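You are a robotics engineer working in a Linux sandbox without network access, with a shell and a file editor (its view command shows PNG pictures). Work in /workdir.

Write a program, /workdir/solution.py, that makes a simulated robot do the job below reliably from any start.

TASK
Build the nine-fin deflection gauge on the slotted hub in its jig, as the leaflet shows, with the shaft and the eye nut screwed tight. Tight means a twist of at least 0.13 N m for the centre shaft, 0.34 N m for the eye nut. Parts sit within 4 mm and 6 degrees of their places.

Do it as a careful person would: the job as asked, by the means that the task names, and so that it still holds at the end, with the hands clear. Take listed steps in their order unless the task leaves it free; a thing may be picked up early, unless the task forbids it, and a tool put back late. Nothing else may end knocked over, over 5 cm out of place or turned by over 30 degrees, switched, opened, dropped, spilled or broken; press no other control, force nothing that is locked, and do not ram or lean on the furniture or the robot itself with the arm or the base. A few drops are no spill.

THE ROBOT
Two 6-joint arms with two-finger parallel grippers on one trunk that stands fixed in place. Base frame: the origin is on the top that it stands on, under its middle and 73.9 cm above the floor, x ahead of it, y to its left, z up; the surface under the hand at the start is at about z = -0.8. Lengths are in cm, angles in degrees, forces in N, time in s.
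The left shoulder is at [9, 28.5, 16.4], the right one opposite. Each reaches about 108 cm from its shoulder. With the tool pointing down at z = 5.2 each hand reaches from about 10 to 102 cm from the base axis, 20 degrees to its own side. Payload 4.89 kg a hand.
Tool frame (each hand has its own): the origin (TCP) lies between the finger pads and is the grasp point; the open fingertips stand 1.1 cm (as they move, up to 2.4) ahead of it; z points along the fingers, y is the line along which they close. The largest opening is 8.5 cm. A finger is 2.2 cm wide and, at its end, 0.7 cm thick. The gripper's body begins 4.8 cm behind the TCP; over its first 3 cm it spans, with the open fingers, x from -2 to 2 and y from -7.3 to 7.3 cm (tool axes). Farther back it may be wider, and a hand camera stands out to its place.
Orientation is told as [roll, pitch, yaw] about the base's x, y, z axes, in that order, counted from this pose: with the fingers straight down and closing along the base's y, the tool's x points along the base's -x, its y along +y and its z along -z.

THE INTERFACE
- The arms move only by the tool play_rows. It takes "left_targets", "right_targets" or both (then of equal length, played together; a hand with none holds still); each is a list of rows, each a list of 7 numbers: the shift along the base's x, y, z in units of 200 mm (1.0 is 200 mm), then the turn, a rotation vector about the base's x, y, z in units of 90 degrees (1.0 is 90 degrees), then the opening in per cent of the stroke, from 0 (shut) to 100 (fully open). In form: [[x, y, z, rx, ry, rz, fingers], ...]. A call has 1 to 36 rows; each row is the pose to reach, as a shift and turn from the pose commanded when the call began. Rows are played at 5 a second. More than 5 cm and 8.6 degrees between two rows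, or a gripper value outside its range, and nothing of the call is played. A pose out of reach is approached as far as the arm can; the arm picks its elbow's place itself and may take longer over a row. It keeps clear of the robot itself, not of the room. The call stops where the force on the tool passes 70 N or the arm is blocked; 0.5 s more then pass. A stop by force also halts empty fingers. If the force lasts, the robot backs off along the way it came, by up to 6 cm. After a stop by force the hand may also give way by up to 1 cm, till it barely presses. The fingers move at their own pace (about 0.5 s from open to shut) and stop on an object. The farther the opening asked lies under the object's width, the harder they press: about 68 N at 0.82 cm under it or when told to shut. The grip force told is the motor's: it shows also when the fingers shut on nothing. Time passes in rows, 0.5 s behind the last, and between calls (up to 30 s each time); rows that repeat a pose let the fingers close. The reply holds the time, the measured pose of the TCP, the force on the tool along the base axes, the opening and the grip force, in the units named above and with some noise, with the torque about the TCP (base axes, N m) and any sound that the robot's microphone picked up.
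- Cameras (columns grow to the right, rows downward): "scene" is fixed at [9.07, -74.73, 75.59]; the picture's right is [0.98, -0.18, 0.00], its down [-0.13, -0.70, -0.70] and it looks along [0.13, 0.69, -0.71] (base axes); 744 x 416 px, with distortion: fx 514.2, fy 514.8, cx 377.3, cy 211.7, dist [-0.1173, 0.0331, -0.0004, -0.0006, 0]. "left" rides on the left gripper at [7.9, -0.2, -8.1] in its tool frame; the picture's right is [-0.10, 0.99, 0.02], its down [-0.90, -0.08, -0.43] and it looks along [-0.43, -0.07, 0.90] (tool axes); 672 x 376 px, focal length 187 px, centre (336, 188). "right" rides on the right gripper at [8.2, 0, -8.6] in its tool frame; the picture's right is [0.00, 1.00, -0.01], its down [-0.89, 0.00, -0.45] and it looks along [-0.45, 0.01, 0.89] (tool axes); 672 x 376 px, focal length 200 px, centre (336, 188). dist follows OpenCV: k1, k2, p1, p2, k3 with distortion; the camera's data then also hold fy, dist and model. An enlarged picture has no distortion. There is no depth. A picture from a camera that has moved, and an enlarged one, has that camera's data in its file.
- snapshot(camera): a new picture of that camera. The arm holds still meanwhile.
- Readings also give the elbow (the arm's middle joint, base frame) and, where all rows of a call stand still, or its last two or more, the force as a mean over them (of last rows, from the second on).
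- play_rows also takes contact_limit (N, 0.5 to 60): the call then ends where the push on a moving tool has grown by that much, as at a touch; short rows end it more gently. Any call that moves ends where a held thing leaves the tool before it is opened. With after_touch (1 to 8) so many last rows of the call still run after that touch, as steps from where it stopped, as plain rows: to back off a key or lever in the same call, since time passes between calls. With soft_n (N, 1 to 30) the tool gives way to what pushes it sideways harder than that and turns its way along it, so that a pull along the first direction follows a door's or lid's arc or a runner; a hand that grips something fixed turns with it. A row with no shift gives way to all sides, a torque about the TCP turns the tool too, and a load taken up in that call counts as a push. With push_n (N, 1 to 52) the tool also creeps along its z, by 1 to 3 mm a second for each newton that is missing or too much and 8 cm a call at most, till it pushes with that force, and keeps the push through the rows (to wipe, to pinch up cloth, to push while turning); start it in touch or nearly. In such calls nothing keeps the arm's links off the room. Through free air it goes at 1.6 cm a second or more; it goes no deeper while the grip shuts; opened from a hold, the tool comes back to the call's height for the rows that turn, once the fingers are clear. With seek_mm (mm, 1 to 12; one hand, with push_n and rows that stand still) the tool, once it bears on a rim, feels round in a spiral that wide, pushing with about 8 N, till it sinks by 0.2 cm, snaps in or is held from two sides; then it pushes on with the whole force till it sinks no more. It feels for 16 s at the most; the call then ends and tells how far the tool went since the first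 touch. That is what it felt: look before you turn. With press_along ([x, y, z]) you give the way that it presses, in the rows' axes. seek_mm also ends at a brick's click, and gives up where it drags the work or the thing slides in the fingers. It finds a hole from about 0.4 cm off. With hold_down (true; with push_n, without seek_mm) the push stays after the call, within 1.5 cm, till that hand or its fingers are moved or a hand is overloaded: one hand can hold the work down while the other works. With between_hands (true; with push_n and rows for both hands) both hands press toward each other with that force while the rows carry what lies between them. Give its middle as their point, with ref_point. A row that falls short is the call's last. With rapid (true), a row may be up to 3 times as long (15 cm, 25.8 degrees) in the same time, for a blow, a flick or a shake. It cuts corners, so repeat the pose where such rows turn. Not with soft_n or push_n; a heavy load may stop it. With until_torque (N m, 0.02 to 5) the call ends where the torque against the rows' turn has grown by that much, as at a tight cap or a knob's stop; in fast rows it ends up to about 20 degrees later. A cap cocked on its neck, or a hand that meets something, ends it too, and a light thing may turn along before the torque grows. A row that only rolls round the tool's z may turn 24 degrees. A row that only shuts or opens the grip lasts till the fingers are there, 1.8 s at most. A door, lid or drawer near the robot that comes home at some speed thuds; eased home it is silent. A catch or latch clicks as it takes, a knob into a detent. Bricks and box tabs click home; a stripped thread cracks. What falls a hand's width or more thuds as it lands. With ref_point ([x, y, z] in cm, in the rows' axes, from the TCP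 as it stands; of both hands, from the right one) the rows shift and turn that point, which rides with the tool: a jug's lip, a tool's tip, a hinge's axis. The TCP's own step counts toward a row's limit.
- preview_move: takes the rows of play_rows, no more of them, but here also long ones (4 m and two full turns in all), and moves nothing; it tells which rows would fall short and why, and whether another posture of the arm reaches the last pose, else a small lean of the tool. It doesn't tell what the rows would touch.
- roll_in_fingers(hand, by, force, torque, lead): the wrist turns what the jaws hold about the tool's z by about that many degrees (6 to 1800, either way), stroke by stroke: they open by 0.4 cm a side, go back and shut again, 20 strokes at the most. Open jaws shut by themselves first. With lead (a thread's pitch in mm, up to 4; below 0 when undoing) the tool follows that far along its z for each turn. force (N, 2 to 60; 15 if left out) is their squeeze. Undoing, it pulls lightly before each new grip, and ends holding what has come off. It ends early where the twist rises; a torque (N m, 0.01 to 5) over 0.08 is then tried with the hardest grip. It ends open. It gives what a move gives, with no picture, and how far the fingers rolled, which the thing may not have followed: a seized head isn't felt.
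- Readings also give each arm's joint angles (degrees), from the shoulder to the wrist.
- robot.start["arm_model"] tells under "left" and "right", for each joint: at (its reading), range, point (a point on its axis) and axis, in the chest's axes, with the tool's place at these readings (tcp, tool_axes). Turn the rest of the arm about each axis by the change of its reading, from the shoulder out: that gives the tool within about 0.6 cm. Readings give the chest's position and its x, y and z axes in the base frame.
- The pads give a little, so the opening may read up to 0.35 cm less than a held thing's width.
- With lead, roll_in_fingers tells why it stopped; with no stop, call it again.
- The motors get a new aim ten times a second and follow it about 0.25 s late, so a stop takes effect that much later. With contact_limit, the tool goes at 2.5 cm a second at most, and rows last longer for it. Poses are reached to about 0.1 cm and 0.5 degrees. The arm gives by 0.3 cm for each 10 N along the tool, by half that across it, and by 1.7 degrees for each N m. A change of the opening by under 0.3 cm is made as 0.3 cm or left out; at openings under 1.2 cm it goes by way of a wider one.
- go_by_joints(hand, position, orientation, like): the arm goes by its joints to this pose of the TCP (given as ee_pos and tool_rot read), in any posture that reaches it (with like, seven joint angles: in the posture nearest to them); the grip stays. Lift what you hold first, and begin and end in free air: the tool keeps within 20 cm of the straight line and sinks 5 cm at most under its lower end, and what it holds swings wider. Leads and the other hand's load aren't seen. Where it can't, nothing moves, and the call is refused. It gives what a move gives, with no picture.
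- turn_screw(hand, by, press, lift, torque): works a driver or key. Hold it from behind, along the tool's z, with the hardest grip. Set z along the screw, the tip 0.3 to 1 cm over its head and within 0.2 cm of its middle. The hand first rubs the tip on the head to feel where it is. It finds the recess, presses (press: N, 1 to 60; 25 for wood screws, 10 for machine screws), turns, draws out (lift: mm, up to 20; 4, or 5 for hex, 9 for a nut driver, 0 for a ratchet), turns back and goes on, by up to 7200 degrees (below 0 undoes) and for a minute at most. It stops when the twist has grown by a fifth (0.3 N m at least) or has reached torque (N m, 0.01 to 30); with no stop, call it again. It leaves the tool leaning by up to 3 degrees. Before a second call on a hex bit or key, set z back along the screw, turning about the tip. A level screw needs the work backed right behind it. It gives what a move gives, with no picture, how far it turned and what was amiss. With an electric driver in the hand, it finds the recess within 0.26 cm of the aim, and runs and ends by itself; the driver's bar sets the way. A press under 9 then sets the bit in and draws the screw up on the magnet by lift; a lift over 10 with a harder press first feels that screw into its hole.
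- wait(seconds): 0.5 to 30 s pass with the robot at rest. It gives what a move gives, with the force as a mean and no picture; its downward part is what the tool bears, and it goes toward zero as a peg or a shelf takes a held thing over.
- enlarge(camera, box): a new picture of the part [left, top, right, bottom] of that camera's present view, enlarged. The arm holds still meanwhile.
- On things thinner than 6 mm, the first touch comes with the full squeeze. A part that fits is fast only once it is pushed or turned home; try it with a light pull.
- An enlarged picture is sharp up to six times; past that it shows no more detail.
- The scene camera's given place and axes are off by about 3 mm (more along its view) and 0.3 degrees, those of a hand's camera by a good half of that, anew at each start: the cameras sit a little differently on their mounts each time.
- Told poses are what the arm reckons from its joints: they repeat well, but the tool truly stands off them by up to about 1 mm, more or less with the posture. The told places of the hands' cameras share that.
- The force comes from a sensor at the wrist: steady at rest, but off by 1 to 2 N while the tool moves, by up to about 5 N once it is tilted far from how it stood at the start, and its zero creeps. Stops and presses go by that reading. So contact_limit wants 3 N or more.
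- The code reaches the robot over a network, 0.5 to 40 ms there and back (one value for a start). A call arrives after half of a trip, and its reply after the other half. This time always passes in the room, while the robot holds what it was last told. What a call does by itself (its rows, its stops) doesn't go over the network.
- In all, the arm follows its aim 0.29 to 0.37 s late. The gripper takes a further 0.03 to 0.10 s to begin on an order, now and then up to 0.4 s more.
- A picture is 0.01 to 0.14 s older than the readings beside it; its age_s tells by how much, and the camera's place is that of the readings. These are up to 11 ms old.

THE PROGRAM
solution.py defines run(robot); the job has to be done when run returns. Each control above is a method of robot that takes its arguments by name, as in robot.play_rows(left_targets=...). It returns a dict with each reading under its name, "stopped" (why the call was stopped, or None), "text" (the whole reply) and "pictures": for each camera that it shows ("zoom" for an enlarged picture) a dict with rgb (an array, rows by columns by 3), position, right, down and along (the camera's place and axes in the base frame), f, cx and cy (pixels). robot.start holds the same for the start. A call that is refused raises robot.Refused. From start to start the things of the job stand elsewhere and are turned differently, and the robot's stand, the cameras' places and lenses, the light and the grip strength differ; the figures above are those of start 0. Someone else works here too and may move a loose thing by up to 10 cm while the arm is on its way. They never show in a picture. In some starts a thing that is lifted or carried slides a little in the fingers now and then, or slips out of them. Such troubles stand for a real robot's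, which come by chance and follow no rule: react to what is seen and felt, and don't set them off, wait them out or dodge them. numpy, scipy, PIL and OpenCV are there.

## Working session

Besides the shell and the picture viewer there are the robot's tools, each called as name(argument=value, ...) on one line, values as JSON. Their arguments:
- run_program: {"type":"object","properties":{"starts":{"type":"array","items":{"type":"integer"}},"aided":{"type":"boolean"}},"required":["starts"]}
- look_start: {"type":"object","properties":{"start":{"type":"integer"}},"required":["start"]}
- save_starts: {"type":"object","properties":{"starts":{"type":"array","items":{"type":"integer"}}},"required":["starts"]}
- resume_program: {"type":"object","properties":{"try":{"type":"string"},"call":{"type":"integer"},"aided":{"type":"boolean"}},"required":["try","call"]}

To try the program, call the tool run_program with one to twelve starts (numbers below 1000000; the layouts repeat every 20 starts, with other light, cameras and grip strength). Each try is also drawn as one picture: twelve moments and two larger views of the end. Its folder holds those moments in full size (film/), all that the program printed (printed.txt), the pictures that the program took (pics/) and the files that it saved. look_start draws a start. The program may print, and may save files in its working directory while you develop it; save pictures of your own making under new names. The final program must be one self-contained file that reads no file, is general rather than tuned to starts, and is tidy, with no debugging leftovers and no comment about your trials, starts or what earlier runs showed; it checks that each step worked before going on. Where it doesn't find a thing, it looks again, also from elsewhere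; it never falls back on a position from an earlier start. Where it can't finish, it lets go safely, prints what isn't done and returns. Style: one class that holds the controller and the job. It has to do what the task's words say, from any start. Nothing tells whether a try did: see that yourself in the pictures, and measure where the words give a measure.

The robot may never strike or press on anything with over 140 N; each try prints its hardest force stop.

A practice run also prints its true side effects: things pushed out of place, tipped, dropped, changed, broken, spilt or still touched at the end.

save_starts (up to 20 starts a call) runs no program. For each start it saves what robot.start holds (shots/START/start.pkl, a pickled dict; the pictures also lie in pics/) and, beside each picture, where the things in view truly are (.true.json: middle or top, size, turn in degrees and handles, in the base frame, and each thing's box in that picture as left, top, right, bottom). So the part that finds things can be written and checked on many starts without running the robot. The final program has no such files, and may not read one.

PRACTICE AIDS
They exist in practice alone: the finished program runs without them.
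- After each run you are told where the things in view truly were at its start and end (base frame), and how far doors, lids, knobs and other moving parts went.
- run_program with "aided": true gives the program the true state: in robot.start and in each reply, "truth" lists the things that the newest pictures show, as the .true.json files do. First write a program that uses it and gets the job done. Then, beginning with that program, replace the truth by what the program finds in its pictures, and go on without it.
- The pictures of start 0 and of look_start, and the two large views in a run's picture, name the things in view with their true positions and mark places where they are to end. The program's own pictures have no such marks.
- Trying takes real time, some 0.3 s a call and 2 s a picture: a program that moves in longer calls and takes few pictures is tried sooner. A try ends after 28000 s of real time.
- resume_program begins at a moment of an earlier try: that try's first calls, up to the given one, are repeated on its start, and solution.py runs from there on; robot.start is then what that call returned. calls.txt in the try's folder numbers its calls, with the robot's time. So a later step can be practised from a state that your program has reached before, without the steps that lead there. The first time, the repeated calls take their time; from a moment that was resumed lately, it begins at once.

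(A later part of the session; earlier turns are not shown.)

```bash
cd /workdir && ls dev runs && cat dev/lib0.py dev/kin.py dev/e8.py
```

```text
dev:
e1.py
e2.py
e3.py
e4.py
e5.py
e6.py
e7.py
e8.py
kin.py
lib0.py
log.py
util.py

runs:
002_start3
003_start3
005_start3
006_start0
006_start9
007_start3
008_start10
008_start11
008_start13
008_start19
008_start24
008_start7
009_start11
010_start11
011_start11
012_start100
012_start101
012_start102
012_start103
012_start104
012_start105
012_start106
012_start107
012_start108
012_start109
import time, pickle
import numpy as np, cv2
from scipy.spatial.transform import Rotation as Rot
R0=np.diag([-1.,1.,-1.])
def rpy(r,p,y): return Rot.from_euler('xyz',[r,p,y],degrees=True).as_matrix()@R0
def tool(yaw,pitch=0.): return rpy(0,pitch,yaw)
def wrap(a): return (a+180)%360-180
class B:
    def __init__(s,robot):
        s.r=robot; s.st=dict(robot.start); s.grip={h:min(100,s.st[h+'_grip_width']/8.5*100) for h in('left','right')}; s.n=0
        for h in s.grip:
            if s.st[h+'_grasp_force']>5: s.grip[h]=0
    def up(s,r,tag=None,h=None):
        s.st.update({k:v for k,v in r.items() if k!='pictures'})
        if tag:
            extra=[l for l in r['text'].split('\n') if not l.startswith(('left_','right_','chest','t:','left joints','right joints'))]
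            print(tag,'t',r.get('t'),'stop:',r['stopped'],*( [r.get(h+k) for k in('_ee_pos','_tool_rot','_contact_force','_torque','_grip_width','_grasp_force')] if h else []),extra)
        return r
    def pos(s,h): return np.array(s.st[h+'_ee_pos'],float)
    def rot(s,h): return rpy(*s.st[h+'_tool_rot'])
    def move(s,h,p=None,R=None,grip=None,step=4.,turn=8.,tag=None,hold=0,dyaw=None,**kw):
        d=np.zeros(3) if p is None else np.array(p,float)-s.pos(h)
        w=np.zeros(3) if R is None else Rot.from_matrix(R@s.rot(h).T).as_rotvec(degrees=True)
        if dyaw is not None: w=np.array([0,0,dyaw*1.])
        if grip is not None: s.grip[h]=grip/8.5*100
        n=max(1,int(np.ceil(max(np.linalg.norm(d)/step,np.linalg.norm(w)/turn))))
        k=0
        while k<n:
            m=min(36-hold,n-k)
            rows=[[*(d*(i+1)/n/20),*(w*(i+1)/n/90),s.grip[h]] for i in range(m)]
            k+=m
            if k==n: rows+=[rows[-1]]*hold
            r=s.up(s.r.play_rows(**{h+'_targets':[[float(x) for x in q] for q in rows]},**kw),tag,h)
            if r['stopped']:
                if not tag: print('STOP',h,r['stopped'],s.pos(h))
                break
        return r
    def rel(s,h,d,**kw): return s.move(h,s.pos(h)+d,**kw)
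    def snap(s,c,name=None):
        r=s.r.snapshot(camera=c); s.truth=r.get('truth'); p=r['pictures'][c]; return p
    def zoom(s,c,pic,P,z):
        u=proj(pic,P); H,W=pic['rgb'].shape[:2]; w,hh=W/z/2,H/z/2
        x=np.clip(u[0],w,W-w); y=np.clip(u[1],hh,H-hh)
        r=s.r.enlarge(camera=c,box=[float(x-w),float(y-hh),float(x+w),float(y+hh)]); s.truth=r.get('truth'); return r['pictures']['zoom']
def proj(c,P):
    d=np.array(P,float)-c['position']; z=d@c['along']; x=d@c['right']/z; y=d@c['down']/z
    if 'dist' in c:
        r2=x*x+y*y; k=1+c['dist'][0]*r2+c['dist'][1]*r2*r2; x=x*k; y=y*k
    return np.stack([c['f']*x+c['cx'],c.get('fy',c['f'])*y+c['cy']],-1)
BASE = {'left': np.array([6., 42., 16.4]), 'right': np.array([6., -42., 16.4])}
SIDE = {'left': 1, 'right': -1}
UP = np.array([0., 0., 1.])
def heading(a): return np.array([np.cos(np.radians(a)), np.sin(np.radians(a)), 0.])
def turn(axis, a): return Rot.from_rotvec(np.asarray(axis, float) * a, degrees=True).as_matrix()
def posture(hand, p, R):
    w = p - 24.2 * R[:, 2] - BASE[hand]
    r = max(np.hypot(w[0], w[1]), 13.5)
    az = np.degrees(np.arctan2(w[1], w[0]) + SIDE[hand] * np.arcsin(13.4 / r))
    pitch, roll, spin = Rot.from_matrix(turn(UP, -az) @ R @ R0).as_euler('YXZ', degrees=True)
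    return np.array([az, np.sqrt(r * r - 13.4 ** 2), p[2], pitch, roll, spin])
def pose_of(hand, q):
    R = turn(UP, q[0]) @ Rot.from_euler('YXZ', q[3:], degrees=True).as_matrix() @ R0
    p = BASE[hand] + q[1] * heading(q[0]) - SIDE[hand] * 13.4 * heading(q[0] + 90) + 24.2 * R[:, 2]
    return np.array([p[0], p[1], q[2]]), R
class C(B):
    def T(s,name,near=None):
        l=[t for t in s.st['truth'] if t['name']==name]
        if near is not None: return min(l,key=lambda t:np.linalg.norm(np.array(t['centre'])-near))
        return l
    def up(s,r,tag=None,h=None):
        B.up(s,r)
        ex=[l[:200] for l in r['text'].split('\n') if not l.startswith(('left_','right_','chest','t:','left joints','right joints')) and 'as much as was asked' not in l]
        if tag or ex: print(tag,r.get('t'),*([r.get(h+k) for k in('_ee_pos','_tool_rot','_contact_force','_torque','_grip_width','_grasp_force')] if h else []),bool(r['stopped']),ex)
        return r
    def swing(s,h,p,R,grip=None):
        if grip is not None: s.grip[h]=grip/8.5*100
        p0,Ra=s.pos(h),s.rot(h); a,b=posture(h,p0,Ra),posture(h,np.array(p,float),R)
        P=[pose_of(h,a+(b-a)*t) for t in np.linspace(0,1,21)]
        n=int(np.ceil(20*max(max(np.linalg.norm(u[0]-v[0])/4.5,np.degrees(Rot.from_matrix(u[1]@v[1].T).magnitude())/8.2) for u,v in zip(P,P[1:]))))
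        P=[pose_of(h,a+(b-a)*t) for t in np.linspace(0,1,max(n,1)+1)[1:]]
        for k in range(0,len(P),20):
            rows=[[*map(float,(u-p0)/20),*map(float,Rot.from_matrix(U@Ra.T).as_rotvec(degrees=True)/90),s.grip[h]] for u,U in P[k:k+20]]
            r=s.up(s.r.play_rows(**{h+'_targets':rows})); p0,Ra=P[k:k+20][-1]
        return r
    def go(s,h,p,R,z=34,grip=None):
        q=s.pos(h)
        if q[2]<z-1: s.move(h,[q[0],q[1],z])
        s.swing(h,[p[0],p[1],max(z,p[2])],R,grip); s.move(h,p,R,hold=1)
        if p[2]<z: s.move(h,p,R,hold=1)
    def inhand(s,h,name,tag):
        t=s.T(name,s.pos(h)+[0,0,-4]); d=s.rot(h).T@(np.array(t['centre'])-s.pos(h))
        print('   ',tag,s.st['t'],name,d.round(2),t['centre'],'yaw',t['yaw'],'tilt',t['tilt'],'w',s.st[h+'_grip_width'],s.st[h+'_grasp_force'])
def frame(z,x):
    z=np.array(z,float); z/=np.linalg.norm(z); x=np.array(x,float); x-=z*(x@z); x/=np.linalg.norm(x); return np.stack([x,np.cross(z,x),z],1)
import json
def run(robot):
    b=C(robot); T={}; N=[3]; idx={}
    def note(r,tag):
        for t in r.get('truth',[]):
            t=dict(t); t.pop('box',None); T.setdefault(t['name']+str([round(x/2) for x in t['centre']]),t)
        for k,p in r['pictures'].items():
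            q=dict(p); q['rgb']=cv2.imencode('.png',p['rgb'])[1]; q['tag']=tag; q['hand']=tag[1]; h=tag[1]
            if h!='scene': q['tcp']=b.pos(h); q['R']=b.rot(h); q['w']=b.st[h+'_grip_width']
            q['truth']=r['truth']; pickle.dump(q,F); F.flush()
        return p
    F=open('views.pkl','wb')
    mount={}
    for h in BASE:
        p=robot.start['pictures'][h]; R=b.rot(h); mount[h]=dict(position=R.T@(p['position']-b.pos(h)),**{k:R.T@p[k] for k in('right','down','along')},f=p['f'],cx=336,cy=188)
    def look(h,P,z,tag):
        u=proj(mount[h],b.rot(h).T@(np.array(P)-b.pos(h))); w,hh=336/z,188/z; x=np.clip(u[0],w,672-w); y=np.clip(u[1],hh,376-hh)
        return note(robot.enlarge(camera=h,box=[float(x-w),float(y-hh),float(x+w),float(y+hh)]),(tag,h))
    park={'left':[34,36,40],'right':[34,-36,40]}
    for h in park: b.move(h,[*b.pos(h)[:2],40],tool(0))
    for h in park: b.swing(h,park[h],tool(0))
    for h,sg in(('right',-1),('left',1)):
        for x,y in((40,36),(40,18),(40,2),(16,4),(24,20),(28,38)):
            b.go(h,[x,sg*y,40],tool(0))
            note(robot.snapshot(camera=h),('wide',h))
            for y0 in(0,90): note(robot.enlarge(camera=h,box=[207,y0,465,y0+144]),('survey',h))
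        b.swing(h,park[h],tool(0))
    def get(n): return [t for t in T.values() if t['name']==n]
    sc=robot.start['pictures']['scene']
    for x,y in((35,0),(28,5),(42,-3),(25,15),(30,-8),(40,8)):
        if not get('slotted hub'):
            u=proj(sc,[x,y,5]); note(robot.enlarge(camera='scene',box=[u[0]-20,u[1]-20,u[0]+20,u[1]+20]),('sc','scene'))
            look('left',[x,y,5],9,'sc')
    json.dump(list(T.values()),open('truth.json','w'))
    hub=get('slotted hub')[0]; sh=b.T('centre shaft')[0]; K=sh['size'][2]/16.8; S=b.T('nose cap')[0]['size'][0]/11.16; z0=b.T('red collar')[0]['foot_top_z'][0]
    H=np.array(hub['centre'])*[1,1,0]; top=z0+6.4*K; Ht=H+UP*top
    def az(h,p): return posture(h,np.array(p,float),tool(0))[0]
    for h in park:
        a=az(h,H)
        for rel,z,tilt in((-135,20,0),(-45,20,0),(45,20,0),(135,20,0),(90,38,0),(90,27,22),(-90,27,22),(-90,38,0)):
            R=tool(a+rel,tilt); b.go(h,Ht-R[:,2]*z,R,z=0); look(h,Ht,4 if z<30 else 6,'calib')
        for n in('centre shaft','nose cap','brass washer','red collar','eye nut'):
            t=b.T(n)[0]; c=np.array(t['centre'])
            if (c[1]>0)!=(h=='left'): continue
            for rel,z in((0,30),(120,24)):
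                p=c*[1,1,0]+UP*z; b.go(h,p,tool(az(h,c)+rel),z=30); look(h,c,2.5 if n=='centre shaft' else 4 if n=='nose cap' else 6,n)
                note(robot.snapshot(camera=h),('wide2',h))
        b.go(h,park[h],tool(0))
    slots=[hub['yaw']-90+40*i for i in range(9)]; cur=None
    fins=sorted(b.T('gauge fin'),key=lambda t:t['centre'][1])
    for f in fins:
        c=np.array(f['centre']); opts=[]
        for h in BASE:
            for fl in (0,180):
              for sl in slots:
                if abs(wrap(f['yaw']+180+fl-az(h,c)))<172 and abs(wrap(sl+180+fl-az(h,H+4*heading(sl))))<172: opts.append((np.linalg.norm(c[:2]-BASE[h][:2])+fl-abs(wrap(sl+180-az(h,H)))*.01,h,fl,sl))
        _,h,fl,sl=min(opts); slots.remove(sl); print('FIN',h,fl,sl,f['centre'])
        if cur and cur!=h: b.go(cur,park[cur],tool(0))
        cur=h; R=tool(f['yaw']+180+fl)
        g=c*[1,1,0]-heading(f['yaw'])*.2*S+[0,0,f['foot_top_z'][1]-1.5]
        b.go(h,g+[0,0,14],R,grip=8.5,z=30); look(h,c,2.5,'finhigh'); b.move(h,g+[0,0,5],R,grip=2.6,hold=1); look(h,c+UP*2,2.5,'finlow'); b.move(h,g,R,contact_limit=5); b.move(h,grip=0); b.inhand(h,'gauge fin','shut')
        b.rel(h,[0,0,3],step=1); b.inhand(h,'gauge fin','up'); look(h,b.pos(h)-UP*3+heading(f['yaw'])*2,2.2,'held')
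        zc=z0+38.3*K-.5; b.move(h,[g[0],g[1],zc]); b.inhand(h,'gauge fin','high')
        g=H+heading(sl)*(4.735-.2)*S+[0,0,top+12.45*K-1.5]; R=tool(sl+180+fl)
        b.swing(h,[g[0],g[1],zc],R); b.inhand(h,'gauge fin','there'); b.move(h,g+[0,0,2.6*K],R,hold=1); b.move(h,g+[0,0,2.4*K],R,hold=1); b.inhand(h,'gauge fin','over'); look(h,b.pos(h)-UP*3+heading(sl)*2,2.2,'held')
        b.move(h,g+[0,0,-.4],contact_limit=8,step=.3); print('   short',round(b.pos(h)[2]-g[2],2),b.st[h+'_contact_force']); b.inhand(h,'gauge fin','in')
        b.move(h,grip=1.25); b.rel(h,[0,0,5],step=1.5)
    print([(t['centre'],t['yaw'],t['tilt']) for t in b.T('gauge fin')])
```

```bash
cd /workdir && cat dev/util.py dev/log.py; cat dev/e4.py dev/e6.py dev/e7.py; cat tmp/mem.txt | tail -5
```

```text
import json,cv2,numpy as np
def load(f):
    c=json.load(open(f[:-4]+'.json'))
    for k in('position','right','down','along','dist'):
        if k in c: c[k]=np.array(c[k],float)
    c['rgb']=cv2.imread(f)[:,:,::-1].copy(); return c
def proj(c,P):
    d=np.array(P,float)-c['position']; z=d@c['along']; x=d@c['right']/z; y=d@c['down']/z
    if 'dist' in c:
        r2=x*x+y*y; k=1+c['dist'][0]*r2+c['dist'][1]*r2*r2; x=x*k; y=y*k
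    return np.stack([c['f']*x+c['cx'],c.get('fy',c['f'])*y+c['cy']],-1)
def rect(c,o,u,v,ur,vr,ppc=60,grid=1):
    a=np.arange(ur[0],ur[1],1/ppc); b=np.arange(vr[1],vr[0],-1/ppc)
    P=np.array(o)+a[None,:,None]*np.array(u)+b[:,None,None]*np.array(v)
    q=proj(c,P).astype(np.float32)-.5
    im=cv2.remap(c['rgb'][:,:,::-1].copy(),q[...,0],q[...,1],cv2.INTER_CUBIC)
    if grid:
        g=im.copy()
        for x in np.arange(np.ceil(ur[0]/grid)*grid,ur[1],grid):
            X=int(round((x-ur[0])*ppc)); cv2.line(g,(X,0),(X,9999),(0,255,255),1); cv2.putText(im,'%g'%x,(X+2,12),0,.4,(0,0,255),1)
        for y in np.arange(np.ceil(vr[0]/grid)*grid,vr[1],grid):
            Y=int(round((vr[1]-y)*ppc)); cv2.line(g,(0,Y),(9999,Y),(0,255,255),1); cv2.putText(im,'%g'%y,(2,Y-2),0,.4,(0,0,255),1)
        im=cv2.addWeighted(im,.72,g,.28,0)
    return im
def side(c,o,ur,vr,ppc=60):
    d=np.array(o)-c['position']; u=np.array([d[1],-d[0],0]); u/=np.linalg.norm(u)
    return rect(c,o,u,[0,0,1],ur,vr,ppc)
def hcat(ims):
    H=max(i.shape[0] for i in ims); return np.hstack([np.pad(i,((0,H-i.shape[0]),(0,4),(0,0))) for i in ims])
def vcat(ims):
    W=max(i.shape[1] for i in ims); return np.vstack([np.pad(i,((0,4),(0,W-i.shape[1]),(0,0))) for i in ims])
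LOG=open("log.txt","w")
def print(*a): LOG.write(" ".join(map(str,a))+"\n"); LOG.flush()
BASE={'left':np.array([6,42.]),'right':np.array([6,-42.])}
def azim(h,p):
    d=np.array(p[:2])-BASE[h]; return np.degrees(np.arctan2(d[1],d[0])+(1 if h=='left' else -1)*np.arcsin(13.4/max(13.5,np.linalg.norm(d))))
def uv(a): return np.array([np.cos(np.radians(a)),np.sin(np.radians(a)),0])
class A(B):
    def T(s,name,near=None):
        l=[t for t in s.st['truth'] if t['name']==name]
        if near is not None: return min(l,key=lambda t:np.linalg.norm(np.array(t['centre'])-near))
        return l
    def go(s,h,p,yaw,z=32,grip=None):
        q=s.pos(h)
        if q[2]<z-1: s.move(h,[q[0],q[1],z])
        y0=azim(h,q)+wrap(s.st[h+'_tool_rot'][2]-azim(h,q)); y1=azim(h,p)+wrap(yaw-azim(h,p))
        s.move(h,[p[0],p[1],max(z,p[2])],dyaw=y1-y0,grip=grip); s.move(h,p,tool(yaw)); s.move(h,p,tool(yaw),hold=1)
    def use(s,h):
        o='left' if h=='right' else 'right'; p=[32,42 if o=='left' else -42,36]
        if np.linalg.norm(s.pos(o)-p)>2: s.go(o,p,0,z=36)
    def inhand(s,h,name,tag):
        t=s.T(name,s.pos(h)+[0,0,-4]); d=s.rot(h).T@(np.array(t['centre'])-s.pos(h))
        print('   ',tag,name,d.round(2),'yaw',round(wrap(t['yaw']-s.st[h+'_tool_rot'][2])),'tilt',t['tilt'],'w',s.st[h+'_grip_width'],s.st[h+'_grasp_force'])
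    def up(s,r,tag=None,h=None):
        if r['stopped']: r['stopped']=r['stopped'][:70]
        B.up(s,r)
        ex=[l[:150] for l in r['text'].split('\n') if not l.startswith(('left_','right_','chest','t:','left joints','right joints')) and 'as much as was asked' not in l]
        if tag or ex: print(tag,r.get('t'),*([r.get(h+k) for k in('_ee_pos','_contact_force','_grip_width')] if h else []),bool(r['stopped']),ex)
        return r
    def hub(s):
        if not hasattr(s,'H'): s.H=np.array([33,0,4.6])
        for z in (8,4,2):
            s.zoom('scene',s.sc,s.H,z); l=[t for t in s.truth if t['name']=='slotted hub']
            if not l:
                for h in('right','left'):
                    p=s.snap(h); s.zoom(h,p,s.H,z); l=l or [t for t in s.truth if t['name']=='slotted hub']
            if l: s.H=np.array(l[0]['centre']); s.hy=l[0]['yaw']-90; s.htop=l[0]['foot_top_z'][1]; return
def run(robot):
    b=A(robot); b.sc=b.snap('scene'); b.up(robot.wait(seconds=.5))
    sh=b.T('centre shaft')[0]; K=sh['size'][2]/16.8; S=b.T('nose cap')[0]['size'][0]/11.16; z0=b.T('red collar')[0]['foot_top_z'][0]
    h='left' if sh['centre'][1]>5 else 'right'; b.use(h); b.go(h,[35,0,36],0); b.hub(); H=b.H*[1,1,0]; top=z0+6.4*K
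    c=np.array(sh['centre']); zg=sh['foot_top_z'][1]-4.1; L=zg-sh['foot_top_z'][0]
    b.go(h,[c[0],c[1],zg+8],0,grip=5); b.move(h,[c[0],c[1],zg],contact_limit=5); b.move(h,grip=1.2); b.rel(h,[0,0,3],step=1); b.inhand(h,'centre shaft','up')
    b.go(h,H+[0,0,b.htop+L+.5],0,z=36); b.inhand(h,'centre shaft','over')
    b.rel(h,[0,0,-2.5],contact_limit=6,step=.2,tag='touch')
    for i in range(3):
        r=b.up(robot.roll_in_fingers(hand=h,by=1800,force=20,torque=0.25,lead=1.5),'roll',h)
        if r['stopped']: break
    b.move(h,grip=5); b.rel(h,[0,0,9]); b.hub(); H=b.H*[1,1,0]
    slots=[b.hy+40*i for i in range(9)]
    for f in sorted(b.T('gauge fin'),key=lambda t:t['centre'][1]):
        c=np.array(f['centre']); opts=[]
        for h in('left','right'):
            for fl in (0,180):
              for sl in slots:
                if abs(wrap(f['yaw']+180+fl-azim(h,c)))<172 and abs(wrap(sl+180+fl-azim(h,H+4*uv(sl))))<172: opts.append((np.linalg.norm(c[:2]-BASE[h])+fl-abs(wrap(sl+180-azim(h,H)))*.01,h,fl,sl))
        _,h,fl,sl=min(opts); slots.remove(sl); b.use(h); print('FIN',h,fl,sl)
        g=c*[1,1,0]-uv(f['yaw'])*.2*S+[0,0,f['foot_top_z'][1]-1.2]
        b.go(h,g+[0,0,4.5],f['yaw']+180+fl,grip=2.2); b.move(h,g,contact_limit=5); b.move(h,grip=0); b.rel(h,[0,0,3],step=1); b.inhand(h,'gauge fin','up')
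        g=H+uv(sl)*(4.735-.2)*S+[0,0,top+12.45*K-1.2]
        b.go(h,g+[0,0,2.4*K],sl+180+fl,z=z0+24*K+14.3*K+1); b.inhand(h,'gauge fin','over')
        b.move(h,g+[0,0,-.4],contact_limit=8,step=.3); print('   short',round(b.pos(h)[2]-g[2],2),b.st[h+'_contact_force'])
        b.move(h,grip=1.25); b.rel(h,[0,0,5],step=1.5)
    print([(t['centre'],t['yaw'],t['tilt']) for t in b.T('gauge fin')])
    for name,w,dz,seat in(('nose cap',3.2*S,4.1*K-1.6*K,17.0),('brass washer',3.4*S,.08,21.1),('red collar',4.1*S,.1,21.6)):
        t=b.T(name)[0]; c=np.array(t['centre']); h=min(BASE,key=lambda h:abs(np.linalg.norm(c[:2]-BASE[h])-50)); b.use(h); y=azim(h,c)
        zg=z0+dz+2.3
        b.go(h,[c[0],c[1],zg+5],y,grip=w+2); b.move(h,[c[0],c[1],zg],contact_limit=5,tag='down'); b.move(h,grip=w-1,tag='shut'); b.rel(h,[0,0,3],step=1); b.inhand(h,name,'up')
        if name=='nose cap' and LOOK:
            b.go(h,[45,8,45],0); o='right'; b.move(o,[45,-20,25],tool(90)); b.move(o,[45,-12,30],tool(75,-90)); p=b.snap(o); b.zoom(o,p,b.pos(h)-[0,0,3],3); b.move(o,[45,-25,34],tool(75)); b.use(h)
        zs=z0+seat*K+dz+2.3
        b.go(h,H+[0,0,z0+24.4*K+dz+2.3],azim(h,H),z=34); b.inhand(h,name,'over'); p=b.snap(h); b.zoom(h,p,b.pos(h)-[0,0,3],2.5)
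        b.move(h,H+[0,0,zs-.4],contact_limit=8,step=.3); print('   short',round(b.pos(h)[2]-zs,2),b.st[h+'_contact_force'])
        b.move(h,grip=w+2); b.rel(h,[0,0,7],step=2); print(b.T(name))
    b.zoom('scene',b.sc,H+[0,0,14],3)
LOOK=True
def run(robot):
    b=C(robot); sc=b.snap('scene'); b.up(robot.wait(seconds=.5)); h,o='right','left'
    t=b.T('eye nut')[0]; c=np.array(t['centre']); d=heading(t['yaw']-90); ax=d*np.cos(np.radians(11.5))-UP*np.sin(np.radians(11.5))
    sh=b.T('centre shaft')[0]; H=np.array(sh['centre'])*[1,1,0]; tip=sh['foot_top_z'][1]; z0=-.2
    ring=c+ax*.72
    b.go(o,[36,36,38],tool(0))
    R=frame(-UP,-d); g=np.array([ring[0],ring[1],z0+2.15])
    b.go(h,g+[0,0,8],R,grip=7); p=b.snap(h); b.zoom(h,p,c,4); b.move(h,g,R,contact_limit=5,tag='down'); b.move(h,grip=3.5,tag='shut'); b.inhand(h,'eye nut','shut')
    b.rel(h,[0,0,5],step=1.5); b.inhand(h,'eye nut','up'); p=b.snap(h); b.zoom(h,p,b.pos(h)-[0,0,1],2.5)
    ringt=R.T@(ring-g); axt=R.T@ax
    M=np.array([36,0,36.]); a=np.radians(55)
    Rh=frame([0,np.sin(a),-np.cos(a)],-UP); ph=M-Rh@ringt; A=Rh@axt
    print(posture(h,ph,Rh))
    b.go(h,ph,Rh); b.inhand(h,'eye nut','show'); print(b.st['right_joint angles'])
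    Ro=frame(-A,[-1,0,0]); print(posture(o,M+A*1,Ro))
    b.go(o,M+A*8,Ro,grip=3); p=b.snap(o); b.zoom(o,p,M,3.5); b.zoom('scene',sc,M,3)
    b.move(o,M+A*1.2,Ro,contact_limit=5,tag='in');  p=b.snap(o); b.zoom(o,p,M,2.5); b.zoom('scene',sc,M,3)
    b.move(o,grip=0,tag='shut'); b.inhand(o,'eye nut','both'); b.move(h,grip=7,tag='open'); b.move(h,ph-Rh[:,2]*8,tag='back'); b.inhand(o,'eye nut','taken')
    b.swing(h,[34,-36,40],tool(0))
    b.go(o,H+[0,0,tip+3.75+1.2+.6],tool(-30),z=36); b.inhand(o,'eye nut','over'); p=b.snap(o); b.zoom(o,p,b.pos(o)-[0,0,3],3); b.zoom('scene',sc,H+[0,0,tip],6)
    b.rel(o,[0,0,-2.2],contact_limit=6,step=.2,tag='touch'); b.inhand(o,'eye nut','on'); b.zoom('scene',sc,H+[0,0,tip],6)
def run(robot):
    b=C(robot); sc=b.snap('scene'); b.up(robot.wait(seconds=.5)); h='left'
    y0=b.st['left_tool_rot'][2]; print(b.st['left_joint angles'])
    def spin(a,rate,dz=0,tag=None,hold=0,**kw):
        n=int(np.ceil(abs(a)/rate)); rows=[[0,0,dz*(i+1)/n/20,0,0,a*(i+1)/n/90,b.grip[h]] for i in range(n)]
        return b.up(robot.play_rows(left_targets=rows+[rows[-1]]*hold,**kw),tag,h)
    def g(w,tag=None): b.grip[h]=w/.085; b.up(robot.play_rows(left_targets=[[0,0,0,0,0,0,b.grip[h]]]),tag,h)
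    spin(-1,5,-.1,'pre')
    a=-90
    for i in range(14):
        r=spin(a,12,a/360*.15,'stroke',until_torque=.15); b.inhand(h,'eye nut','')
        if r['stopped']: break
        g(6.2); spin(180,24); g(0,'shut'); a=-180
    for i in range(40):
        r=spin(-2,2,0,'step',hold=3)
        if i%4==0: b.inhand(h,'eye nut',''); print([(t['name'],t['yaw']) for t in r['truth'] if t['name'] in('centre shaft','slotted hub')])
        if abs(r['left_torque'][2])>1.6: break
    g(6.2); b.inhand(h,'eye nut','end'); b.rel(h,[0,0,8]); b.zoom('scene',sc,[41.9,-.6,24],6)
 07:59:06 up  1:07,  0 users,  load average: 0.22, 0.22, 0.10
Mem:            3983         376        3158          13         678        3607
 07:59:26 up  1:07,  0 users,  load average: 0.35, 0.25, 0.11
Mem:            3983         374        3160          13         678        3609
 07:59:46 up  1:08,  0 users,  load average: 0.25, 0.23, 0.11
```

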